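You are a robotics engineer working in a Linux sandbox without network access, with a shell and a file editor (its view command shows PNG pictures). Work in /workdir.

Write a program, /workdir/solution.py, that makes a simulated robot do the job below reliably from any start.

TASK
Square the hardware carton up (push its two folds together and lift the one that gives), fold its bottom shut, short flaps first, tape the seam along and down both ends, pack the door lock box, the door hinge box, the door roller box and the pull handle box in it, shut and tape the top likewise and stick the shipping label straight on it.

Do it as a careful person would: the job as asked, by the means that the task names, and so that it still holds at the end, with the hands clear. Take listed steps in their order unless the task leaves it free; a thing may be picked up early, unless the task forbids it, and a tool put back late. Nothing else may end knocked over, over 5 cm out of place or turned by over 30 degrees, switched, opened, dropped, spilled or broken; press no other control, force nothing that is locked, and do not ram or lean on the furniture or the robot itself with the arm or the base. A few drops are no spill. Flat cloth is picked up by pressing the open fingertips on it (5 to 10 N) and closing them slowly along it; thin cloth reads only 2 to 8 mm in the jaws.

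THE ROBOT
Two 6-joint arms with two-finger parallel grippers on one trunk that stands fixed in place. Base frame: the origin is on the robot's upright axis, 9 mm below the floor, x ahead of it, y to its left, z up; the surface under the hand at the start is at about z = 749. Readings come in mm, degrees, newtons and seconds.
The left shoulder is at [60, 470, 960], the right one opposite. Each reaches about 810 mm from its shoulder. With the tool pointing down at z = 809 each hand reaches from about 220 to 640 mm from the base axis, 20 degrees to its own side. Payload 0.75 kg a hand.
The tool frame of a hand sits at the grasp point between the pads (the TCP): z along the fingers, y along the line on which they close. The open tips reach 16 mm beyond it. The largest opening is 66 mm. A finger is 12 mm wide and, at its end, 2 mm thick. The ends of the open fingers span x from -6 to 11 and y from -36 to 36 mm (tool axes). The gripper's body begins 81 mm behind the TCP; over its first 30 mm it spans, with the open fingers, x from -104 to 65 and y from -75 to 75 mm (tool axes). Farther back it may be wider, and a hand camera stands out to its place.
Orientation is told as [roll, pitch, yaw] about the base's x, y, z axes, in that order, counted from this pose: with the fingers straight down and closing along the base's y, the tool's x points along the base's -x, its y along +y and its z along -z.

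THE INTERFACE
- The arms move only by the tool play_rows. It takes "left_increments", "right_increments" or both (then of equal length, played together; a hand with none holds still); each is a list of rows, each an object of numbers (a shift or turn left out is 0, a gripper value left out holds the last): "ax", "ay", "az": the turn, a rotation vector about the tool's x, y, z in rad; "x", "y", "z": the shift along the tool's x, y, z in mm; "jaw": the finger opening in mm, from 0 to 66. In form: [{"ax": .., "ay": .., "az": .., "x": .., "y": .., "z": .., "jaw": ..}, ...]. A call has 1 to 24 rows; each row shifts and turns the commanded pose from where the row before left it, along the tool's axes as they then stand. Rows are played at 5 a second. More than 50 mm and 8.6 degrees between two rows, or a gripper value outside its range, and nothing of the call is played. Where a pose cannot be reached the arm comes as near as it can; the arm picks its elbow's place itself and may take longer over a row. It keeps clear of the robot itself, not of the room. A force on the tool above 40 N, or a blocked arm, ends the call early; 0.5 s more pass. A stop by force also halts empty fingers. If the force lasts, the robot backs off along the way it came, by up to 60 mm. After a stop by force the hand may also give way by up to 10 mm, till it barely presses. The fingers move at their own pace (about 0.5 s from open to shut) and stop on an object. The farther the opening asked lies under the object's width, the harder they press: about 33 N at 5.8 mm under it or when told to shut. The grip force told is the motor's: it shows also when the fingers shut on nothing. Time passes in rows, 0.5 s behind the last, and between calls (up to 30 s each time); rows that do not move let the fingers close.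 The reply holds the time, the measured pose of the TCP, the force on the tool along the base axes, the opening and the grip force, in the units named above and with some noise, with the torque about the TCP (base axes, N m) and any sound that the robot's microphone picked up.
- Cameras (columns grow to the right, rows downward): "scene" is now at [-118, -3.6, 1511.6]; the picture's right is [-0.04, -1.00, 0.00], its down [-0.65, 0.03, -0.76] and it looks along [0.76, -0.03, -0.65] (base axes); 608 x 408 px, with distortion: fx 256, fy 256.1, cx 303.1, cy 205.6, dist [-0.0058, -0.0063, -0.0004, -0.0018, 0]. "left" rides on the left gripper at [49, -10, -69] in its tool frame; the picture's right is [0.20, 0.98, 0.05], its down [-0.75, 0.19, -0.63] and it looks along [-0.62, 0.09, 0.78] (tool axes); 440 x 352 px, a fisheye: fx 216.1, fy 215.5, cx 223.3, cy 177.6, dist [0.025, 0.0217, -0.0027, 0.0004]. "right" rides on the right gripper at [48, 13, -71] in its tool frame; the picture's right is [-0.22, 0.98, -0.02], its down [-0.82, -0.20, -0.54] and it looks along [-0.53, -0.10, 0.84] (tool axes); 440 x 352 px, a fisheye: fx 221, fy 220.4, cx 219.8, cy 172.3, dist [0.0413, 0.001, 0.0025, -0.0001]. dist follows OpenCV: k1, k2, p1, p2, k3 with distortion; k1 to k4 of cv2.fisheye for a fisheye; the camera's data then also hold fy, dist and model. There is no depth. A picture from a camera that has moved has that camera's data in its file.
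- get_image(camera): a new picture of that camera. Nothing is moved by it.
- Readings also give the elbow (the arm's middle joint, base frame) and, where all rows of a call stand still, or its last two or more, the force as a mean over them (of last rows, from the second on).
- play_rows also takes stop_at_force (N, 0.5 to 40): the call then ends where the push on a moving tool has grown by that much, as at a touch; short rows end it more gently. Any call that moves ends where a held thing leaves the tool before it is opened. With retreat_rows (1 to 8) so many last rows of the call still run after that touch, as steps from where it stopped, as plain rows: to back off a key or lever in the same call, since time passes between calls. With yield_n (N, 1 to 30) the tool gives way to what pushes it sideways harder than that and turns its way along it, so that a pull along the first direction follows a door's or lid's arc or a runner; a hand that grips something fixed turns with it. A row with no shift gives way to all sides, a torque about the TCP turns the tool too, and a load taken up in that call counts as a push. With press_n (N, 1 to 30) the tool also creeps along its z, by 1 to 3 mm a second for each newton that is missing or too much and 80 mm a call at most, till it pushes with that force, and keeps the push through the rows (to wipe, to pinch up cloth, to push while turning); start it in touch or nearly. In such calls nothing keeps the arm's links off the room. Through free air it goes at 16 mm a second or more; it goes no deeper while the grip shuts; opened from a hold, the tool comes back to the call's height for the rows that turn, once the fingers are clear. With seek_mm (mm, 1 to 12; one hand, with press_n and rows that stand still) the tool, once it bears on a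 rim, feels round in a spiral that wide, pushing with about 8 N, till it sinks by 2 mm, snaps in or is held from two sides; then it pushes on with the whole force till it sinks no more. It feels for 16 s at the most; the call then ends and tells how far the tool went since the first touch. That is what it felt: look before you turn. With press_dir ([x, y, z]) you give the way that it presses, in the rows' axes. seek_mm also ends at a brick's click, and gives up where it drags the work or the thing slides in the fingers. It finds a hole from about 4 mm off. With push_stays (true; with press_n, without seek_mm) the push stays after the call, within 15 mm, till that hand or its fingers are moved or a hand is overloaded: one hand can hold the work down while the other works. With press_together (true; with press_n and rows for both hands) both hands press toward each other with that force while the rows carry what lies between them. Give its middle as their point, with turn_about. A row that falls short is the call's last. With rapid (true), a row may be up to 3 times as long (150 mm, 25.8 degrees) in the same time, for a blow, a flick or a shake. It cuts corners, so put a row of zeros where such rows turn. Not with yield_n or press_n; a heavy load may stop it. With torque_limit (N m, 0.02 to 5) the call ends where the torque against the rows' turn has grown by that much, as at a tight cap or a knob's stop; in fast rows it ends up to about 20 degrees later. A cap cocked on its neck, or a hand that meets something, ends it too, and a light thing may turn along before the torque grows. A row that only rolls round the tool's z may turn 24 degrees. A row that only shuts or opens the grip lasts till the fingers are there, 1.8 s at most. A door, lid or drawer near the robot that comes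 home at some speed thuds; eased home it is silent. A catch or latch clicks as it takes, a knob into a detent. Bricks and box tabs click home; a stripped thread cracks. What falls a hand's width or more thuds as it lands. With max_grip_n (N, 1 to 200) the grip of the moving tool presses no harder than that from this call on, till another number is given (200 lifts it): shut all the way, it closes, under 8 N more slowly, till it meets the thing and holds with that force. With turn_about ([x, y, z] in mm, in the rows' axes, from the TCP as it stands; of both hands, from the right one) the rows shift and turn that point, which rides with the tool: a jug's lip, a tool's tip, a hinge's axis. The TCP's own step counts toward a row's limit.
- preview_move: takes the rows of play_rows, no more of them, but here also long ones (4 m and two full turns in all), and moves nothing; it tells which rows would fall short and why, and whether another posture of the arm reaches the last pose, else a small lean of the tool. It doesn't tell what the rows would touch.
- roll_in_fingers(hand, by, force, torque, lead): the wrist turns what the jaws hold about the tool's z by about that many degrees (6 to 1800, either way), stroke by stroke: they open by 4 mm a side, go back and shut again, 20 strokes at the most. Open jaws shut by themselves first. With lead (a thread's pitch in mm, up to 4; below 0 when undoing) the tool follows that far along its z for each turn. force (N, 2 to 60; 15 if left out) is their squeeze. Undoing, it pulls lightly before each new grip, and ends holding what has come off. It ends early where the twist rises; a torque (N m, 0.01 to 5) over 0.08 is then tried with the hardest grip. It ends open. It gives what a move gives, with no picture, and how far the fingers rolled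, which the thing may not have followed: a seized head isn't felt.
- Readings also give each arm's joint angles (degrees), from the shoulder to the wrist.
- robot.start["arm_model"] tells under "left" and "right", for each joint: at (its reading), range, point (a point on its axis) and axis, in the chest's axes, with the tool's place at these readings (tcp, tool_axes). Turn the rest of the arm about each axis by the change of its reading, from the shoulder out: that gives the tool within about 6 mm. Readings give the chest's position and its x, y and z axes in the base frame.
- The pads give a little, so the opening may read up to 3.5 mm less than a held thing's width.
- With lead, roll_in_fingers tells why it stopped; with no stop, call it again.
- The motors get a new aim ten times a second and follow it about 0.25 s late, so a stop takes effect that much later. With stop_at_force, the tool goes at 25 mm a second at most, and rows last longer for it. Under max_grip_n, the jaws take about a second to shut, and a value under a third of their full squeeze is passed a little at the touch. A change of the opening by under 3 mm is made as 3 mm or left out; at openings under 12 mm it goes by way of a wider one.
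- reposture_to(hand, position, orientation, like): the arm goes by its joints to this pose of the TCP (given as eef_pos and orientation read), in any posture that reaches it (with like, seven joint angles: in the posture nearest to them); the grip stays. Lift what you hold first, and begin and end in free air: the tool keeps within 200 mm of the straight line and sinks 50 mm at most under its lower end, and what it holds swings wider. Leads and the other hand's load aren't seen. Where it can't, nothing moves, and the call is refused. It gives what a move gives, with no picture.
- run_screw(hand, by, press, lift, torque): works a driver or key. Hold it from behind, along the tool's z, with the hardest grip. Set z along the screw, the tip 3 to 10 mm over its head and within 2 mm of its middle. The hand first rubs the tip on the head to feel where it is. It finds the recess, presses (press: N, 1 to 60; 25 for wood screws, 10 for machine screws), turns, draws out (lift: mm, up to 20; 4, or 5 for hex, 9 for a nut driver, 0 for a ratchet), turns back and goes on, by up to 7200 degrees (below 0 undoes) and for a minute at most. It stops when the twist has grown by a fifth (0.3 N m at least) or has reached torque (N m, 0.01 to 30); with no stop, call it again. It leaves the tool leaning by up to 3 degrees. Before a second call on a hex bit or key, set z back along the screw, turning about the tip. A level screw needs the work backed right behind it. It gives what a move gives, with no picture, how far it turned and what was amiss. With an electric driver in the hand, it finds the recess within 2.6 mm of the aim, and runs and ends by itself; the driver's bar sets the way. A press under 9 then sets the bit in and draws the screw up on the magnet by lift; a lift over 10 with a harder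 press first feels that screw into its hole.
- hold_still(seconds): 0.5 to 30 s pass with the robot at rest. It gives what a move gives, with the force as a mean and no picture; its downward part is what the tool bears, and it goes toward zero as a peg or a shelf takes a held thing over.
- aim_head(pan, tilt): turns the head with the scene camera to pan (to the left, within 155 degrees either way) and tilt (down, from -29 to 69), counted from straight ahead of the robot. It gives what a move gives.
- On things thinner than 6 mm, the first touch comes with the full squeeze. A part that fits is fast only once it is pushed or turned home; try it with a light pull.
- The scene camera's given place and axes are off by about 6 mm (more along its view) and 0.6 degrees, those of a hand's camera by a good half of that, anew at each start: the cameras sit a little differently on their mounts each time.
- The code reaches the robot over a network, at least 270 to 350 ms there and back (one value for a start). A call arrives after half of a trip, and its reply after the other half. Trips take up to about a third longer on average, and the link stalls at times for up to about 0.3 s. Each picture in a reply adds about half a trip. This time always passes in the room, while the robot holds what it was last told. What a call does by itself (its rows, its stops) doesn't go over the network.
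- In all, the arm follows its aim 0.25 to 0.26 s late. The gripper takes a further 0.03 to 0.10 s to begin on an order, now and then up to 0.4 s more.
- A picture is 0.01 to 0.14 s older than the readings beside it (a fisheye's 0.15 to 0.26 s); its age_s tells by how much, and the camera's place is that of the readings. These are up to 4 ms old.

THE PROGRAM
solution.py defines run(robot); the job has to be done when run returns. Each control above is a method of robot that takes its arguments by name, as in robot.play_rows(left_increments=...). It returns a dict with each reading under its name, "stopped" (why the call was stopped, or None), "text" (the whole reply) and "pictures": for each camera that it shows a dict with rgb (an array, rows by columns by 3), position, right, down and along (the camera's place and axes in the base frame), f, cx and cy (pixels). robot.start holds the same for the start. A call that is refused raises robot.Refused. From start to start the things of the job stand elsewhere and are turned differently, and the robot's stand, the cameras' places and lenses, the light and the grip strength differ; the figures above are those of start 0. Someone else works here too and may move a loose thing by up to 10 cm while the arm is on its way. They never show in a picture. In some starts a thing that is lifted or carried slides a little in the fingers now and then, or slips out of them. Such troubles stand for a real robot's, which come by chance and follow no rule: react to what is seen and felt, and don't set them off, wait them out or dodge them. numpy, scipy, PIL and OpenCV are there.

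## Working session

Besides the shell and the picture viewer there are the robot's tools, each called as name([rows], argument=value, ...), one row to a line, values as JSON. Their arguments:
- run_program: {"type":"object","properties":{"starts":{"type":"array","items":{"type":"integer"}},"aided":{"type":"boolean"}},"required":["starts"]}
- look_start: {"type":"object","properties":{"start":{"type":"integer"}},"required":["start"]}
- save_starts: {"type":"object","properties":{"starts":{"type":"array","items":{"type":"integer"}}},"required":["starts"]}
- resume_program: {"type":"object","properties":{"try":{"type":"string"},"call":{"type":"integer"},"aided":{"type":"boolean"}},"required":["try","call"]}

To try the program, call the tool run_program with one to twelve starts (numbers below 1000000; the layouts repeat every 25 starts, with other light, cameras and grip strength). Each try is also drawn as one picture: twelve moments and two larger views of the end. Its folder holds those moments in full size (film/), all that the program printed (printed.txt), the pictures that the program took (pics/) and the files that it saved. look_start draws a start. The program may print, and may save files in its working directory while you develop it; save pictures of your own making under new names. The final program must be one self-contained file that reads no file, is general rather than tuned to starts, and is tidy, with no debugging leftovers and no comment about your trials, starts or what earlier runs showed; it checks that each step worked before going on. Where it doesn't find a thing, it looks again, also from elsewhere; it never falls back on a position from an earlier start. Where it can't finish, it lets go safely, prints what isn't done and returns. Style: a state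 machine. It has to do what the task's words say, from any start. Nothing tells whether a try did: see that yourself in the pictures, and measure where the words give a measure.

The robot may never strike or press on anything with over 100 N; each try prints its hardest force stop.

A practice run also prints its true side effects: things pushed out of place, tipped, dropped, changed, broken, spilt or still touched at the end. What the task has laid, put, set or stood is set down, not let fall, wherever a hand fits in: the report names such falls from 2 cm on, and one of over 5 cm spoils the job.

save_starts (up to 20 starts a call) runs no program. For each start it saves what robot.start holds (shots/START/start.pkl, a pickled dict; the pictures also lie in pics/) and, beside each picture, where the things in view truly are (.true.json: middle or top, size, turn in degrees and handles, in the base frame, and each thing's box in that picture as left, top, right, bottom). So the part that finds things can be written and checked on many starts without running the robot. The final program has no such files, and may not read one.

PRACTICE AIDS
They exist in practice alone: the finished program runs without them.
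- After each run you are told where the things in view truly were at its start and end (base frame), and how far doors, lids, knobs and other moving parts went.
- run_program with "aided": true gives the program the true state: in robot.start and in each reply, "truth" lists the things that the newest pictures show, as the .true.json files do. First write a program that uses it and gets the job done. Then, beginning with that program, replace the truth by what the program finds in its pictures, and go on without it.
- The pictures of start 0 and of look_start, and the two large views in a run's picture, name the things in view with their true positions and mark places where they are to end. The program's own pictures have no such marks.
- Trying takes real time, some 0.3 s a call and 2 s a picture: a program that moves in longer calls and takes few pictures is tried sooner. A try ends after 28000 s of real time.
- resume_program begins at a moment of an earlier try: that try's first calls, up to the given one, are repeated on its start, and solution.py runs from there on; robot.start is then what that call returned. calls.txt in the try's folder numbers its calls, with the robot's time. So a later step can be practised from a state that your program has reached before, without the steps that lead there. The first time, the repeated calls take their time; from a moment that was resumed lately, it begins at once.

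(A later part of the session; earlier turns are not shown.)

```bash
cd /workdir && cat src/e_body.py src/f_paths.py
```

```text
# ------------------------------------------------------------------------------------------------------ motion

class Setback(Exception):
    """A step did not go as planned."""


class Body:
    """The robot's arms and cameras, in true coordinates."""

    def __init__(self, robot):
        self.robot = robot
        self.readings = dict(robot.start)
        self.heard = ""
        self.arms = {hand: Arm(hand) for hand in HANDS}
        self.mounts = {camera: np.zeros(6) for camera in (*HANDS, SCENE)}
        for hand in HANDS:
            self.restart(hand)

    def call(self, control, **arguments):
        try:
            reply = getattr(self.robot, control)(**arguments)
        except self.robot.Refused as refusal:
            raise Setback(f"{control} was refused: {refusal}") from refusal
        self.readings.update(reply)
        self.heard += " ".join(line for line in reply["text"].splitlines() if "heard" in line)
        return reply

    def joints(self, hand):
        arm = self.arms[hand]
        coarse = np.delete(self.readings[f"{hand}_joint angles"], 2) * arm.signs
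        R = Rotation.from_euler("xyz", self.readings[f"{hand}_orientation"], degrees=True).as_matrix() @ TOOL_DOWN
        fine = arm.nearest(arm.inverse(vec(*self.readings[f"{hand}_eef_pos"]), R), coarse)
        return coarse if fine is None else fine

    def restart(self, hand):
        """After a stop the robot commands the pose that it measures."""
        arm = self.arms[hand]
        arm.q = self.joints(hand)
        arm.sent, arm.wrench, arm.trend = arm.forward(arm.q), np.zeros(6), np.zeros(6)

    def anchor(self, hand):
        """Rows are relative. In free air, this makes the robot's command equal to the one reckoned here."""
        arm = self.arms[hand]
        orientation = Rotation.from_matrix(arm.sent[1] @ TOOL_DOWN).as_euler("xyz", degrees=True)
        self.call("reposture_to", hand=hand, position=arm.sent[0].tolist(), orientation=orientation.tolist(),
                  like=np.insert(arm.q * arm.signs, 2, 0).tolist())

    def pose(self, hand):
        return self.arms[hand].pose(self.joints(hand))

    def aim(self, hand):
        return self.arms[hand].pose(self.arms[hand].q)

    def tip(self, hand):
        pose = self.pose(hand)
        return pose.p + TIP * pose.R[:, 2]

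    def gap(self, hand):
        return self.readings[f"{hand}_finger_gap"]

    def wait(self, seconds):
        self.call("hold_still", seconds=seconds)

    def look(self, *cameras):
        views = []
        for camera in cameras:
            picture = self.call("get_image", camera=camera)["pictures"][camera]
            rides_on = (self.arms[camera], self.joints(camera)) if camera in HANDS else ()
            views.append(View(camera, picture, *rides_on))
            views[-1].place(self.mounts[camera])
        return views

    def play(self, tracks, **options):
        """Plays one list of (joints, wrench, opening) a hand, a row each."""
        count = max(map(len, tracks.values()))
        tracks = {hand: track + track[-1:] * (count - len(track)) for hand, track in tracks.items()}
        for first in range(0, count, 24):
            rows = {f"{hand}_increments": [self.arms[hand].row_to(*step) for step in track[first:first + 24]]
                    for hand, track in tracks.items()}
            stopped = self.call("play_rows", **rows, **options)["stopped"]
            if stopped:
                for hand in tracks:
                    self.restart(hand)
                raise Setback(stopped)

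    def move(self, paths, speed=120, **options):
        """Takes each hand through its aims along straight lines, in step with the other. None waits a step."""
        tracks = {hand: [(self.arms[hand].q, self.arms[hand].wrench, None)] for hand in paths}
        for aims in itertools.zip_longest(*paths.values()):
            legs = {hand: (self.arms[hand].pose(tracks[hand][-1][0]), aim) for hand, aim in zip(paths, aims) if aim}
            count = math.ceil(max(max(b.rows, 5 * norm(b.p - a.p) / (b.speed or speed), norm(to_rotvec(a.R.T @ b.R)) / 7.2)
                                  for a, b in legs.values()) - 0.01)
            for hand, track in tracks.items():
                if hand not in legs:
                    track += track[-1:] * count
                    continue
                arm, (a, b), wrench = self.arms[hand], legs[hand], track[-1][1]
                goal = np.zeros(6) if b.force is None else np.r_[b.force, 0, 0, 0][:6]
                for t in np.arange(1, count + 1) / count:
                    q = arm.nearest(arm.postures(blend(a, b, t)), track[-1][0])
                    if q is None:
                        raise Setback(f"the {hand} hand cannot reach {np.round(b.p)}")
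                    track.append((q, wrench + (goal - wrench) * t, b.jaw))
        self.play({hand: track[1:] for hand, track in tracks.items()}, **options)

    def between(self, hand, postures):
        """Postures a row apart that lead, joint by joint, from the present one through these."""
        arm, way = self.arms[hand], []
        for a, b in zip([arm.q, *postures], postures):
            poses = [arm.forward(q) for q in np.linspace(a, b, 7)]
            pace = max(max(norm(u[0] - v[0]) / 40, norm(to_rotvec(u[1].T @ v[1])) / 7.6) for u, v in zip(poses, poses[1:]))
            way += list(np.linspace(a, b, math.ceil(max(6 * pace, abs(b - a).max() / 12, 0.5)) + 1)[1:])
        return way

    def swing(self, ways, jaws=None):
        self.play({hand: [(q, np.zeros(6), (jaws or {}).get(hand)) for q in way] for hand, way in ways.items()})

    def route(self, hand, aims, blocks, carried):
        """A clear way to the first aim, ending in the posture that suits the aims after it."""
        arm, other = self.arms[hand], self.arms[HANDS[hand == LEFT]]
        goal = max(arm.postures(aims[0]), default=None, key=lambda q: min(arm.ease(aims, q), 9) - abs(q - arm.q).max() / 90)
        if goal is None or arm.ease(aims, goal) < -12:
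            raise Setback(f"the {hand} hand cannot work at {np.round(aims[0].p)}")
        other_hand = hand_points(other.pose(other.q), other.jaw)

        def room(q):
            pose = arm.pose(q)
            points = np.vstack([hand_points(pose, max(arm.jaw, aims[0].jaw or 0)), *(pose.p + pose.R @ c for c in carried)])
            return min(clearance(points, blocks), cdist(points, other_hand).min() - 20)

        def raised(q, lift, back):
            pose = arm.pose(q)
            return arm.nearest(arm.postures(pose.shifted(lift * UP - back * level(q[0]))), q)

        needed = min(20, room(arm.q) - 3, room(goal) - 3)
        best_room, best_way = -math.inf, None
        for lift, back in ((0, 0), (50, 10), (100, 30), (60, 100), (170, 60), (150, 150), (250, 120)):
            stops = [raised(q, lift + max(0, arm.pose(r).p[2] - arm.pose(q).p[2]) / 2, back) if lift else None
                     for q, r in ((arm.q, goal), (goal, arm.q))]
            way = self.between(hand, [np.clip(q, JOINT_LOW, JOINT_HIGH) for q in stops if q is not None] + [goal])
            least = min(map(room, way))
            if least > best_room:
                best_room, best_way = least, way
            if least >= needed:
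                break
        if best_room < min(0, needed - 10):
            raise Setback(f"the {hand} hand has no clear way to {np.round(aims[0].p)}")
        return best_way

    def travel(self, paths, blocks, carried=()):
        """Takes each hand through free air to the beginning of its path. `carried` are points in the tool frame."""
        paths = {hand: [aim for aim in aims if aim] for hand, aims in paths.items()}
        self.swing({hand: self.route(hand, aims, blocks, carried) for hand, aims in paths.items()},
                   {hand: aims[0].jaw for hand, aims in paths.items()})



# ------------------------------------------------------------------------------------------------------- paths

SIDES = {LEFT: 1, RIGHT: -1}


def watching(point, heading, distance=340, pitch=40):
    """The aim from which a hand's camera sees a point just below the fingers."""
    R = pointing(heading, pitch + 15)
    return Aim(point - distance * pointing(heading, pitch)[:, 2] - R @ (49, 0, -70), R, OPEN)


def sliding(flat, goal):
    """Both hands press on the flat carton and take it along."""
    turn, paths = wrap(goal.yaw - flat.yaw), {}
    for hand, side in SIDES.items():
        R = pointing(-55 * side, 55)
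        points = [flat.p + (goal.p - flat.p) * t + 90 * level(90 * side + turn * (t - 0.5)) + 7 * UP for t in (0, 0.5, 1)]
        pull = 1.8 * unit(points[2] - points[0]) - 7 * UP
        paths[hand] = [tip_at(points[0] + 50 * UP, R), tip_at(points[0] + 8 * UP, R),
                       tip_at(points[0], R, force=-7 * UP, rows=3), tip_at(points[0], R, force=pull),
                       *(tip_at(point, R, force=pull, speed=60) for point in points[1:]),
                       tip_at(points[2], R, force=-7 * UP, rows=2), tip_at(points[2] + 50 * UP, R, rows=3)]
    return paths


def squaring(flat, angle):
    """The left hand holds the lower layer at its edge; the right pushes the other fold toward it and lifts it.

    Returns the paths that take hold, that bend the creases to `angle`, and that let go.
    """
    front = Spot(flat.at(-WIDTH / 2, 0, 0), flat.yaw)

    def holding(y, z, force=0, **more):
        return tip_at(front.at(25, y, z), pointing(flat.yaw + 90, 45, 90), 0, -force * UP, **more)

    def lifting(a, radius=143, z=1.5, push=4, **more):
        R = pointing(np.interp(a, (70, 140), (flat.yaw + 180, 86)), np.interp(a, (60, 140), (65, 30)), 90)
        return pad_at(front.at(105 + radius * cos(a), 0, z + radius * sin(a)), R, UP, OPEN,
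                      -push * max(0, cos(a)) * flat.x, **more)

    take = {LEFT: [holding(-145, 50), holding(-145, 6), holding(-114, 6, speed=40), holding(-114, 3, 12, rows=4)],
            RIGHT: [lifting(0, 175, 60, 0), lifting(0, 175, 8, 0), None, lifting(0, 172, 1, 0), lifting(0, 147, 1, speed=30)]}
    bend = {RIGHT: [lifting(a, speed=90) for a in (5, 10, 20, *range(30, int(angle), 15), angle)]}
    leave = {RIGHT: [lifting(a, radius, push=0) for a, radius in ((120, 148), (105, 155), (90, 165), (75, 200), (60, 260))],
             LEFT: [None] * 4 + [holding(-150, 35)]}
    return take, bend, leave


def standing_up(tube, goal, slant, swing):
    """The left hand pinches the upper bottom flap of the lying tube and stands it on its top flaps."""
    middle = tube.at(0, 0, (WIDTH + CARD) / 2)
    grip = np.array([[-cos(slant), 0, sin(slant)], [sin(slant), 0, cos(slant)], [0, 1, 0]])

    def holding(t, back=0, jaw=0, lift=0, **more):
        R = about_z(tube.yaw + wrap(goal.yaw - tube.yaw) * t + swing * sin(180 * t)) @ about_x(-90 * t)
        p = middle + (goal.p - middle) * t
        p[2] = tube.p[2] + (WIDTH + CARD) / 2 * cos(90 * t) + OPEN_END * sin(90 * t) + lift
        return Aim(p + R @ (vec(-0.3 * slant, -107, WIDTH / 2) - back * grip[:, 2]), R @ grip, jaw, **more)

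    take = [holding(0, 70, 40), holding(0, 0, 40, speed=60), holding(0, rows=4)]
    carry = [*(holding(t, lift=45 - 25 * t, speed=90) for t in np.linspace(0, 1, 8)), holding(1, speed=30)]
    return take, carry, [holding(1, 0, 40, rows=3), holding(1, 60, 40, 30)]


def at_folds(carton, skew, force=0, out=0, up=0, **more):
    """The half-open fingers of each hand straddle one of the two corners that were the flat carton's folds."""
    across = level(carton.yaw + 90 + skew)
    diagonal, span = (LENGTH + 6) * carton.x + (WIDTH + 6) * across, 40 * across - 19 * carton.x
    aims = {}
    for hand, side in SIDES.items():
        heading = heading_of(span) - 90 * side
        point = carton.at(0, 0, up - 20) + side * (40 * across + 19 * carton.x - diagonal) / 2 - out * level(heading)
        aims[hand] = tip_at(point, pointing(heading, 25), norm(span), side * force * unit(diagonal), **more)
    return aims


def on_short_flap(carton, hand, angle, out=0, up=0, effort=1.0):
    """A pad lies on the outside of the short flap on that hand's side, which is folded by `angle`."""
    side = SIDES[hand]
    inward = side * carton.x * cos(angle) - UP * sin(angle)
    point = carton.at(-side * (LENGTH / 2 + out - 46 * sin(angle)), 0, SHORT_HINGE + 46 * cos(angle) + up) - 2 * inward
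    R = pointing(carton.yaw + 90 - 90 * side, np.interp(angle, (30, 90, 120), (52, 62, 72)), 90 * side)
    return pad_at(point, R, side * carton.x, np.interp(angle, (40, 80), (60, 0)),
                  inward * effort * np.interp(angle, (0, 15, 120), (0, 3, 8)))


def over_edge(carton, edge, heading, pitch, roll, beyond, force):
    """The shut fingers lie across a flap's edge, their tips `beyond` it."""
    heading += carton.yaw
    return tip_at(edge + beyond * pointing(heading, pitch - 20)[:, 2], pointing(heading, pitch, roll), 0, force)


def on_near_flap(carton, angle, force=0, up=0, beyond=16, inward=0):
    edge = carton.at(-25, FLAP * sin(angle) - WIDTH / 2, SHUT_END + 1 + FLAP * cos(angle) + up)
    pitch = np.interp(angle, (0, 50, 90), (12, 22, 25))
    return over_edge(carton, edge, 65, pitch, -90, beyond, inward * carton.y - force * UP)


def on_far_flap(carton, angle, force=0, up=0, inward=0):
    edge = carton.at(70, WIDTH / 2 - FLAP * sin(angle), SHUT_END - 2 + (FLAP - 4) * cos(angle) + up)
    pitch = np.interp(angle, (50, 90), (34, 28))
    return over_edge(carton, edge, 118, pitch, 90, 22, -inward * carton.y - force * UP)


def on_top(carton, x, y, force=0, up=0, push=0, **more):
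    """The left fingers press on the shut carton from the robot's side, and push it along the seam."""
    return tip_at(carton.at(x, y, SHUT_END + 1 + up), pointing(carton.yaw + 55, 25, -90), 0,
                  push * carton.x - force * UP, **more)


class GunHold(namedtuple("GunHold", "p R")):
    """The pose of the gun in the tool frame."""

    def aim(self, roller, R, force=(0, 0, 0), **more):
        tool = R @ self.R.T
        return Aim(roller - tool @ self.p, tool, 0, np.r_[force, np.cross(tool @ self.p / 1000, force)], **more)

    def outline(self):
        corners = itertools.product((13, -160), (-13, 115), (-GUN_THICKNESS / 2, GUN_THICKNESS / 2))
        return [self.p + self.R @ corner for corner in corners]


GUN_ALONG_FINGERS = GunHold(-about_y(-90) @ GUN_GRIP, about_y(-90))


def raising_gun(gun, steepness):
    """The handle is raised about the nose and swivels between the pads, till it lies along the fingers."""
    nose = vec(ROLLER_RADIUS, 0, -GUN_THICKNESS / 2)
    return [Aim(gun.world(nose + about_y(steepness * t) @ (GUN_GRIP - nose)), pointing(gun.yaw, 90 - (90 - steepness) * t), 0)
            for t in np.linspace(0, 1, 7)]


def rolling(carton, hold, x, drop, facing, force=0, away=0, slope=48, **more):
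    """The roller bears on the seam's line at x, `drop` below the top, where the carton faces left (-90), up or right.

    The handle leads to the right, `slope` off the upright.
    """
    normal = carton.x * sin(facing) + UP * cos(facing)
    R = np.c_[-carton.x * sin(slope) - UP * cos(slope), -carton.x * cos(slope) + UP * sin(slope), carton.y]
    return hold.aim(carton.at(x, 0, SHUT_END - drop) + (ROLLER_RADIUS + away) * normal, R, -force * normal, **more)


def clasping(carton, force=0, out=0, up=0, roll=0, **more):
    """The open fingertips of both hands bear on the end walls of the carton, which is turned over by `roll`."""
    turn = from_rotvec(carton.x * roll)
    return {hand: tip_at(carton.at(-side * (LENGTH / 2 + 4 + out), 0, up) - 12 * turn @ UP,
                         turn @ pointing(carton.yaw + 90 - 90 * side, 24 * cos(roll)), OPEN, side * force * carton.x, **more)
            for hand, side in SIDES.items()}


def beside_long_flaps(carton, face, angle, force=0, away=0, up=0):
    """A hand lies against each long flap, on its outer (1) or inner (-1) face. The flaps are folded by `angle`."""
    aims = {}
    for hand, side in SIDES.items():
        push = face * (side * carton.y * cos(angle) - UP * sin(angle))
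        point = carton.at(0, side * (56 * sin(angle) - WIDTH / 2), LONG_HINGE + 56 * cos(angle) + up)
        aims[hand] = tip_at(point - (7 + away) * push, pointing(carton.yaw + 90 - 86 * side, 50, 180), 0, force * push)
    return aims


def gripping(box, R, depth, jaw, back=0, **more):
    """The fingertips are `depth` below the top of the box, either side of it."""
    return tip_at(box.spot.at(0, 0, box.height - depth) - back * R[:, 2], R, jaw, **more)


def held_corners(box, depth):
    return [vec(x * box.length, y * box.width, TIP + box.height - depth) for x in (-0.5, 0.5) for y in (-0.5, 0.5)]


def together(steps):
    """Turns a list of steps, each with aims for some hands, into a path for each hand."""
    return {hand: [step.get(hand) for step in steps] for hand in HANDS if any(hand in step for step in steps)}
```

```bash
cd /workdir && cat src/g_job.py
```

```text
# --------------------------------------------------------------------------------------------------------- job

CALIBRATION_POSTURES = (
    (0, -30, 120, -16, 60, 29), (-50, -14, 110, 3, 54, 14), (-58, 0, 120, 49, 48, -62), (-39, 19, 89, 2, 67, 71),
    (-25, 17, 85, 2, 58, 154), (-15, 27, 73, 0, 70, 65), (7, 18, 86, -41, 78, 97), (0, 0, 110, -4, 75, 22),
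    (-29, 14, 74, 0, 87, -89), (-32, 4, 112, -20, 32, -118), (-35, 12, 110, -75, -35, -35), (-26, -7, 83, 0, 84, -36))
REST_POSTURE = (12, -25, 105, 0, 85, 12)
TAIL = 50                                   # length of the tape on each end wall
WORK_PLACE = Spot(vec(400, 40, 0), -92)     # where both hands reach all round the carton


class Job:
    """The state machine. Each state is a method that returns the next one, or raises a Setback."""

    def __init__(self, robot):
        self.body, self.scene = Body(robot), Scene()
        self.state = "calibrate"
        self.end = "bottom"
        self.squaring_place = self.hold = None
        self.overbend = 135
        self.packed = []

    def run(self):
        while self.state:
            self.step()

    def step(self):
        self.state = getattr(self, self.state)()

    # ---- helpers

    def take_posture(self, posture):
        body = self.body
        body.swing({hand: body.between(hand, [vec(*posture) * vec(arm.side, 1, 1, arm.side, 1, arm.side)])
                    for hand, arm in body.arms.items()}, dict.fromkeys(HANDS, 0))

    def travel(self, *stages, carried=(), skip=()):
        """Takes the hands of the first stage to its beginning, in postures that suit all the stages."""
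        paths = {hand: [aim for stage in stages for aim in stage.get(hand, [])] for hand in stages[0]}
        self.body.travel(paths, self.scene.obstacles(*skip), carried)

    def watch(self, point, hands=HANDS, **options):
        """Pictures of a point from the head and from the given hands."""
        self.travel({hand: [watching(point, heading_of(point - self.body.arms[hand].shoulder), **options)] for hand in hands})
        return self.body.look(SCENE, *hands)

    def margin(self, paths, blocks):
        """How far paths keep from the joints' limits (degrees) and from obstacles (mm), whichever is less."""
        least = math.inf
        for hand, aims in paths.items():
            aims = [aim for aim in aims if aim]
            least = min(least, clearance(np.vstack([hand_points(aim, aim.jaw) for aim in aims]), blocks))
            if least > -20:
                least = min(least, self.body.arms[hand].best_ease(aims))
        return least

    def work_place(self, height):
        return Spot(WORK_PLACE.p + (self.scene.bench + height) * UP, WORK_PLACE.yaw)

    def watch_carton(self, hands=HANDS):
        return self.scene.find_carton(self.watch(self.scene.carton.p, hands))

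    # ---- getting ready

    def calibrate(self):
        body, views = self.body, []
        body.call("aim_head", pan=0, tilt=45)
        for hand in HANDS:
            body.anchor(hand)
        for posture in (*CALIBRATION_POSTURES, REST_POSTURE):
            self.take_posture(posture)
            views += body.look(*HANDS)
        views += body.look(SCENE)
        if calibrate(views, body.arms, body.mounts) < 800:
            raise Setback("the pictures do not fit together")
        self.scene.survey(views)
        return "plan_squaring"

    def way_of_flat(self, goal):
        flat = self.scene.flat
        return [flat_block(Spot(flat.p + (goal.p - flat.p) * t, flat.yaw + wrap(goal.yaw - flat.yaw) * t))
                for t in np.linspace(0, 1, 5)]

    def needed_room(self, goal):
        """The parts of the bench that the carton and the hands pass over."""
        return [*self.way_of_flat(goal)[1:], Block(Spot(goal.at(10, 0, 0), goal.yaw), 490, 270, 50),
                Block(Spot(goal.at(-52, -160, 0), goal.yaw), 90, 130, 50), Block(self.work_place(0), 370, 340, 50)]

    def in_the_way(self, goal):
        room = self.needed_room(goal)
        return [name for name, box in self.scene.boxes.items() if clearance(box.footprint(), room) < 5]

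    def plan_squaring(self):
        scene, fixed = self.scene, [*self.scene.fixtures(), self.scene.gun_block()]

        def effort(goal):
            return (norm(goal.p - scene.flat.p) / 2 + abs(wrap(goal.yaw - scene.flat.yaw)) + abs(goal.p[1]) / 2
                    + 80 * len(self.in_the_way(goal)))

        def margin(goal):
            gaps = [clearance(block.footprint(), fixed) for block in self.way_of_flat(goal)]
            take, bend, _ = squaring(goal, 140)
            room = min(gaps[-1] - 5, min(gaps) - min(gaps[0], 12) + 12)
            return room - 10 if room < 0 else self.margin({LEFT: take[LEFT], RIGHT: take[RIGHT] + bend[RIGHT]}, fixed)

        goals = [Spot(vec(x, y, scene.bench), yaw) for x in range(415, 515, 15) for y in range(-60, 170, 20)
                 for yaw in range(-118, -80, 7)]
        self.squaring_place = first_good(sorted(goals, key=effort), margin, 8)
        return "make_room"

    def make_room(self):
        names = self.in_the_way(self.squaring_place)
        if not names:
            return "slide_flat"
        name = max(names, key=lambda other: self.scene.boxes[other].spot.p[1])
        self.park(name, self.needed_room(self.squaring_place))
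        return "make_room"

    # ---- boxes

    def plan_grip(self, name, hands, tilts, depth):
        """The hand and the tool axes for taking a box, as upright as reach and room allow."""
        box, others = self.scene.boxes[name], self.scene.obstacles(name, "bench")
        grips = []
        for hand, tilt in itertools.product(hands, tilts):
            outward = heading_of(box.spot.p - self.body.arms[hand].shoulder)
            along = pointing(outward, 90 - tilt)[:, 2]
            for turn in (0, 180):
                across = level(outward + wrap(box.spot.yaw - outward, 180) + turn + 90)
                camera_side = unit(np.cross(across, along))
                grips.append((hand, np.c_[camera_side, np.cross(along, camera_side), along]))

        def margin(grip):
            return self.margin({grip[0]: [gripping(box, grip[1], depth, box.width + 8, back) for back in (60, 0)]}, others)

        grip = first_good(grips, margin, 3)
        return (*grip, margin(grip))

    def take_box(self, name, hand, R, depth):
        """Lifts a box off the bench. Returns False if it has to be planned anew, since the box lies elsewhere."""
        body, box = self.body, self.scene.boxes[name]
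        jaw = min(OPEN, box.width + 16)
        self.travel({hand: [gripping(box, R, depth, OPEN, 75), gripping(box, R, depth, jaw)]})
        seen = self.scene.find_box(name, body.look(SCENE, hand))
        if seen.spot.apart(box.spot, 50) > 15:
            return False
        R = about_z(wrap(seen.spot.yaw - box.spot.yaw, 180)) @ R
        grip = gripping(seen, R, depth, jaw, speed=60)
        body.move({hand: [gripping(seen, R, depth, jaw, 35), grip, grip.but(rows=2), grip.but(jaw=0, rows=6)]}, max_grip_n=22)
        body.move({hand: [grip.shifted(25 * UP, jaw=0, speed=40), grip.shifted(70 * UP - 10 * R[:, 2], jaw=0)]})
        if abs(body.gap(hand) - box.width) > 8:
            raise Setback(f"the {name} is not between the fingers")
        return True

    def park(self, name, keep_clear):
        """Sets a box down where it is out of the way and easy for the left hand to take."""
        body, scene = self.body, self.scene
        depth = scene.boxes[name].height * 0.55
        hand, R, _ = self.plan_grip(name, HANDS, (0, 8, 16, 24, 30, 36), depth)
        box, others = scene.boxes[name], scene.obstacles(name, "bench")
        # Between the pads the box keeps its tilt about the line on which they close, and no other.
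        tilt = math.degrees(math.asin(R[2, 0]))

        def path(place):
            R = pointing(place.spot.yaw, 90 + tilt)
            down = gripping(place, R, depth + 1, 0, speed=40)
            return [gripping(place, R, depth - 70, 0), gripping(place, R, depth - 12, 0), down,
                    down.but(jaw=box.width + 8, rows=3), gripping(place, R, depth, box.width + 8, 70)]

        def cost(place):
            outline = place._replace(width=place.width + 30).footprint()
            return (norm(place.spot.p[:2] - (440, 340)) / 8 - min(clearance(outline, others), 40)
                    + 300 * (clearance(outline, others) < 10) + 100 * (clearance(outline, keep_clear) < 10))

        places = sorted((box._replace(spot=Spot(vec(x, y, scene.bench), yaw)) for x in range(330, 611, 35)
                         for y in range(250, 461, 35) for yaw in (0, -45, -90, 45)), key=cost)
        if hand == RIGHT:
            places = [box._replace(spot=Spot(scene.flat.at(x, y, FLAT_HEIGHT), 55)) for x in (-120, -80, -40) for y in (-60, 0)]
        aims = path(first_good(places, lambda place: self.margin({hand: path(place)}, others), 3))
        if self.take_box(name, hand, R, depth):
            self.travel({hand: aims}, carried=held_corners(box, depth), skip=[name])
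            body.move({hand: aims})
            scene.boxes[name] = box._replace(spot=Spot(aims[2].p + TIP * aims[2].R[:, 2] - (box.height - depth - 1) * UP,
                                                       heading_of(aims[2].R[:, 1]) - 90))
            scene.find_box(name, body.look(SCENE, hand))

    # ---- squaring up

    def slide_flat(self):
        goal = self.squaring_place
        flat = self.scene.find_flat(self.watch(self.scene.flat.p, pitch=55))
        turn = wrap(goal.yaw - flat.yaw)
        if norm(goal.p - flat.p) < 12 and abs(turn) < 4:
            return "square"
        part = 35 / max(35, abs(turn))
        paths = sliding(flat, Spot(flat.p + (goal.p - flat.p) * part, flat.yaw + turn * part))
        self.travel(paths)
        self.body.move(paths)
        return "slide_flat"

    def square(self):
        body, scene = self.body, self.scene
        take, bend, leave = squaring(scene.flat, self.overbend)
        self.travel(take, bend, leave)
        body.move(take, 80)
        body.move(bend)
        body.wait(8)
        body.move(leave)
        scene.tube = scene.on_bench(scene.flat, -WIDTH / 2)
        return "stand_up"

    def stand_up(self):
        body, scene = self.body, self.scene
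        tube, goal = scene.find_tube(self.watch(scene.tube.at(0, 0, WIDTH / 2))), self.work_place(OPEN_END)
        take, carry, leave = max((standing_up(tube, goal, slant, swing) for slant in (20, 32, 45) for swing in (-20, 0, 20)),
                                 key=lambda stages: self.margin({LEFT: sum(stages, [])}, scene.fixtures()))
        self.travel({LEFT: take + carry})
        body.move({LEFT: take}, max_grip_n=200)
        if body.gap(LEFT) < 0.7:
            raise Setback("the flap is not between the fingers")
        body.move({LEFT: carry})
        body.move({LEFT: leave})
        scene.carton, scene.rise = goal, OPEN_END
        return "true_up"

    def true_up(self):
        """Pushed a little past square, the creases spring back to where they were set."""
        carton, goal, skew = self.watch_carton(), self.work_place(OPEN_END), self.scene.skew
        if skew > -3.5 and carton.apart(goal) < 35:
            return "fold_short_flaps"
        paths = together([at_folds(carton, skew, out=60, up=30), at_folds(carton, skew, out=30), at_folds(carton, skew, speed=40),
                          at_folds(carton, skew, 1.5), at_folds(goal, 10, 2.5, rows=10, speed=40), at_folds(goal, 10, 2.5, rows=4),
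                          at_folds(goal, 0, rows=5), at_folds(goal, 0, out=40, speed=50), at_folds(goal, 0, out=60, up=30)])
        self.travel(paths)
        self.body.move(paths)
        return "true_up"

    # ---- shutting and taping

    def fold_short_flaps(self):
        body, carton = self.body, self.scene.carton
        most = {LEFT: 124, RIGHT: 100 if self.packed else 124}
        paths = {hand: [on_short_flap(carton, hand, 0, 40, 45), on_short_flap(carton, hand, 0, 18).but(speed=100),
                        *(on_short_flap(carton, hand, min(angle, most[hand])) for angle in range(0, 121, 15)),
                        on_short_flap(carton, hand, most[hand], effort=1.5 if most[hand] > 120 else 1)] for hand in HANDS}
        self.travel(paths)
        body.move(paths, 50)
        body.wait(8)
        paths = {hand: [on_short_flap(carton, hand, min(110, most[hand]), effort=0.5),
                        on_short_flap(carton, hand, 95, effort=0.3)] for hand in HANDS}
        paths[LEFT] += [on_short_flap(carton, LEFT, 80, 0, 30, 0), on_short_flap(carton, LEFT, 60, 50, 90, 0)]
        body.move(paths, 80)
        return "fold_long_flaps"

    def fold_long_flaps(self):
        body, scene = self.body, self.scene
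        first = self.watch_carton([LEFT])
        near = [on_near_flap(first, 0, up=25, beyond=-40), on_near_flap(first, 0, up=12).but(speed=100),
                *(on_near_flap(first, angle, 7, inward=1) for angle in (3, 15, 30, 45))]
        self.travel({LEFT: near})
        body.move({LEFT: near}, 40)
        body.move({RIGHT: [body.aim(RIGHT).shifted(130 * UP + 70 * first.x, speed=120)],
                   LEFT: [None, on_near_flap(first, 60, 6), on_near_flap(first, 75, 6), on_near_flap(first, 90, 12)]}, 40)
        carton = self.watch_carton([RIGHT])
        far = [on_far_flap(carton, 0, up=45), on_far_flap(carton, 0, up=12).but(speed=100),
               *(on_far_flap(carton, angle, 7, inward=1) for angle in (3, 15, 30, 45, 50))]
        self.travel({RIGHT: far})
        body.move({RIGHT: far}, 40)
        body.move({LEFT: [on_near_flap(first, 75), on_near_flap(first, 55), on_near_flap(first, 45, up=15),
                          on_near_flap(first, 45, up=25, beyond=-30)]}, 60)
        body.move({RIGHT: [on_far_flap(carton, 60, 7), on_far_flap(carton, 75, 9), on_far_flap(carton, 90, 10)]}, 40)
        carton = scene.find_carton(body.look(SCENE, LEFT, RIGHT))
        body.move({LEFT: [on_top(carton, 10, 13, up=50), on_top(carton, 10, 13, up=15), on_top(carton, 10, 13, 8)]}, 50)
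        right = body.aim(RIGHT)
        body.move({LEFT: [on_top(carton, 10, 13, 14)],
                   RIGHT: [right.but(rows=3), right.shifted(20 * UP), right.shifted(100 * UP + 40 * carton.x, speed=150)]}, 40)
        scene.rise = SHUT_END
        return "take_gun"

    def gun_path(self, gun):
        return max((raising_gun(gun, steepness) for steepness in (50, 58, 66)),
                   key=lambda aims: min(self.margin({RIGHT: aims}, self.scene.fixtures()), 10))

    def take_gun(self):
        body, scene = self.body, self.scene
        gun = scene.gun
        grip = self.gun_path(gun)[0]
        self.travel({RIGHT: [grip.shifted(110 * UP, jaw=OPEN), *self.gun_path(gun)]})
        if scene.find_gun(body.look(SCENE, RIGHT)).apart(gun) > 20:
            return "take_gun"
        grip, *rise = self.gun_path(scene.gun)
        body.move({RIGHT: [grip.shifted(40 * UP, jaw=50), grip.but(jaw=50, speed=60), grip.but(rows=7)]}, max_grip_n=9)
        if not 17 < body.gap(RIGHT) < 27:
            raise Setback("the tape gun's handle is not between the fingers")
        body.move({RIGHT: rise}, 70)
        body.move({RIGHT: [rise[-1].but(rows=3)]}, max_grip_n=200)
        self.hold = GUN_ALONG_FINGERS
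        body.arms[RIGHT].load = GUN_WEIGHT, self.hold.p + self.hold.R @ GUN_MASS_CENTRE
        body.move({RIGHT: [rise[-1].shifted(90 * UP)]}, 70)
        return "tape"

    def tape(self):
        body, scene = self.body, self.scene
        carton, edge = scene.carton, (LENGTH + CARD) / 2

        def roll(*where, **how):
            return rolling(carton, self.hold, *where, **how)

        first = [roll(-edge, -50, -90, away=35), roll(-edge, TAIL, -90, away=30, speed=80), roll(-edge, TAIL, -90),
                 roll(-edge, TAIL, -90, 5, rows=4), *(roll(-edge, 0, facing, 5, rows=2) for facing in (-90, -60, -30, 0)),
                 roll(-48, 0, 0, 6)]
        rest = [*(roll(edge, 0, facing, 5, rows=2) for facing in (0, 30, 60, 90)), roll(edge, TAIL, 90, 5)]
        cut = [roll(edge, TAIL, 90, 5, slope=30), roll(edge, TAIL, 90, 5, 5, slope=16)]
        self.travel({RIGHT: [roll(edge, -70, 0), *first, *rest, *cut]}, carried=self.hold.outline(), skip=["gun"])
        body.look(SCENE, *HANDS)
        body.move({RIGHT: first[:2]})
        body.look(SCENE, *HANDS)
        body.move({RIGHT: first[2:4], LEFT: [None, on_top(carton, 10, 13, 14, push=-2.5)]}, 30)
        body.move({RIGHT: first[4:5]}, 30)
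        body.move({RIGHT: first[5:], LEFT: [None, on_top(carton, 10, 13, 14)]}, 30)
        body.move({LEFT: [on_top(carton, 10, 13, rows=2), on_top(carton, 10, 13, up=15), on_top(carton, 0, -52, up=15),
                          on_top(carton, 0, -52, 12, rows=4)]}, 60)
        body.look(SCENE, *HANDS)
        body.move({RIGHT: rest[:1]}, 40)
        body.move({RIGHT: rest[1:4], LEFT: [None, on_top(carton, 0, -52, 14, push=2)]}, 30)
        body.move({RIGHT: rest[4:]}, 30)
        body.move({RIGHT: cut[:1]}, 60)
        body.move({RIGHT: cut[1:]}, 60)
        body.look(SCENE, *HANDS)
        body.move({RIGHT: [roll(edge, TAIL, 90, away=45, slope=25), roll(edge, -40, 90, away=70, slope=30)]}, 60)
        body.move({LEFT: [on_top(carton, 0, -52, rows=2), on_top(carton, -20, -60, up=60)]})
        return "put_gun_back"

    def put_gun_back(self):
        body, scene = self.body, self.scene
        top, *sink = self.gun_path(scene.gun)[::-1]
        self.travel({RIGHT: [top.shifted(90 * UP), top, *sink]}, carried=self.hold.outline(), skip=["gun"])
        body.move({RIGHT: [top.shifted(15 * UP), top.but(speed=30)]})
        body.arms[RIGHT].load = self.hold = None
        body.move({RIGHT: [top.but(rows=3), *sink]}, 70, max_grip_n=9)
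        body.move({RIGHT: [sink[-1].but(jaw=50, rows=4), sink[-1].shifted(110 * UP, jaw=OPEN)]}, max_grip_n=200)
        scene.find_gun(body.look(SCENE, RIGHT))
        return "check_tape"

    def check_tape(self):
        self.watch_carton()
        return "stick_label" if self.packed else "turn_over"
```

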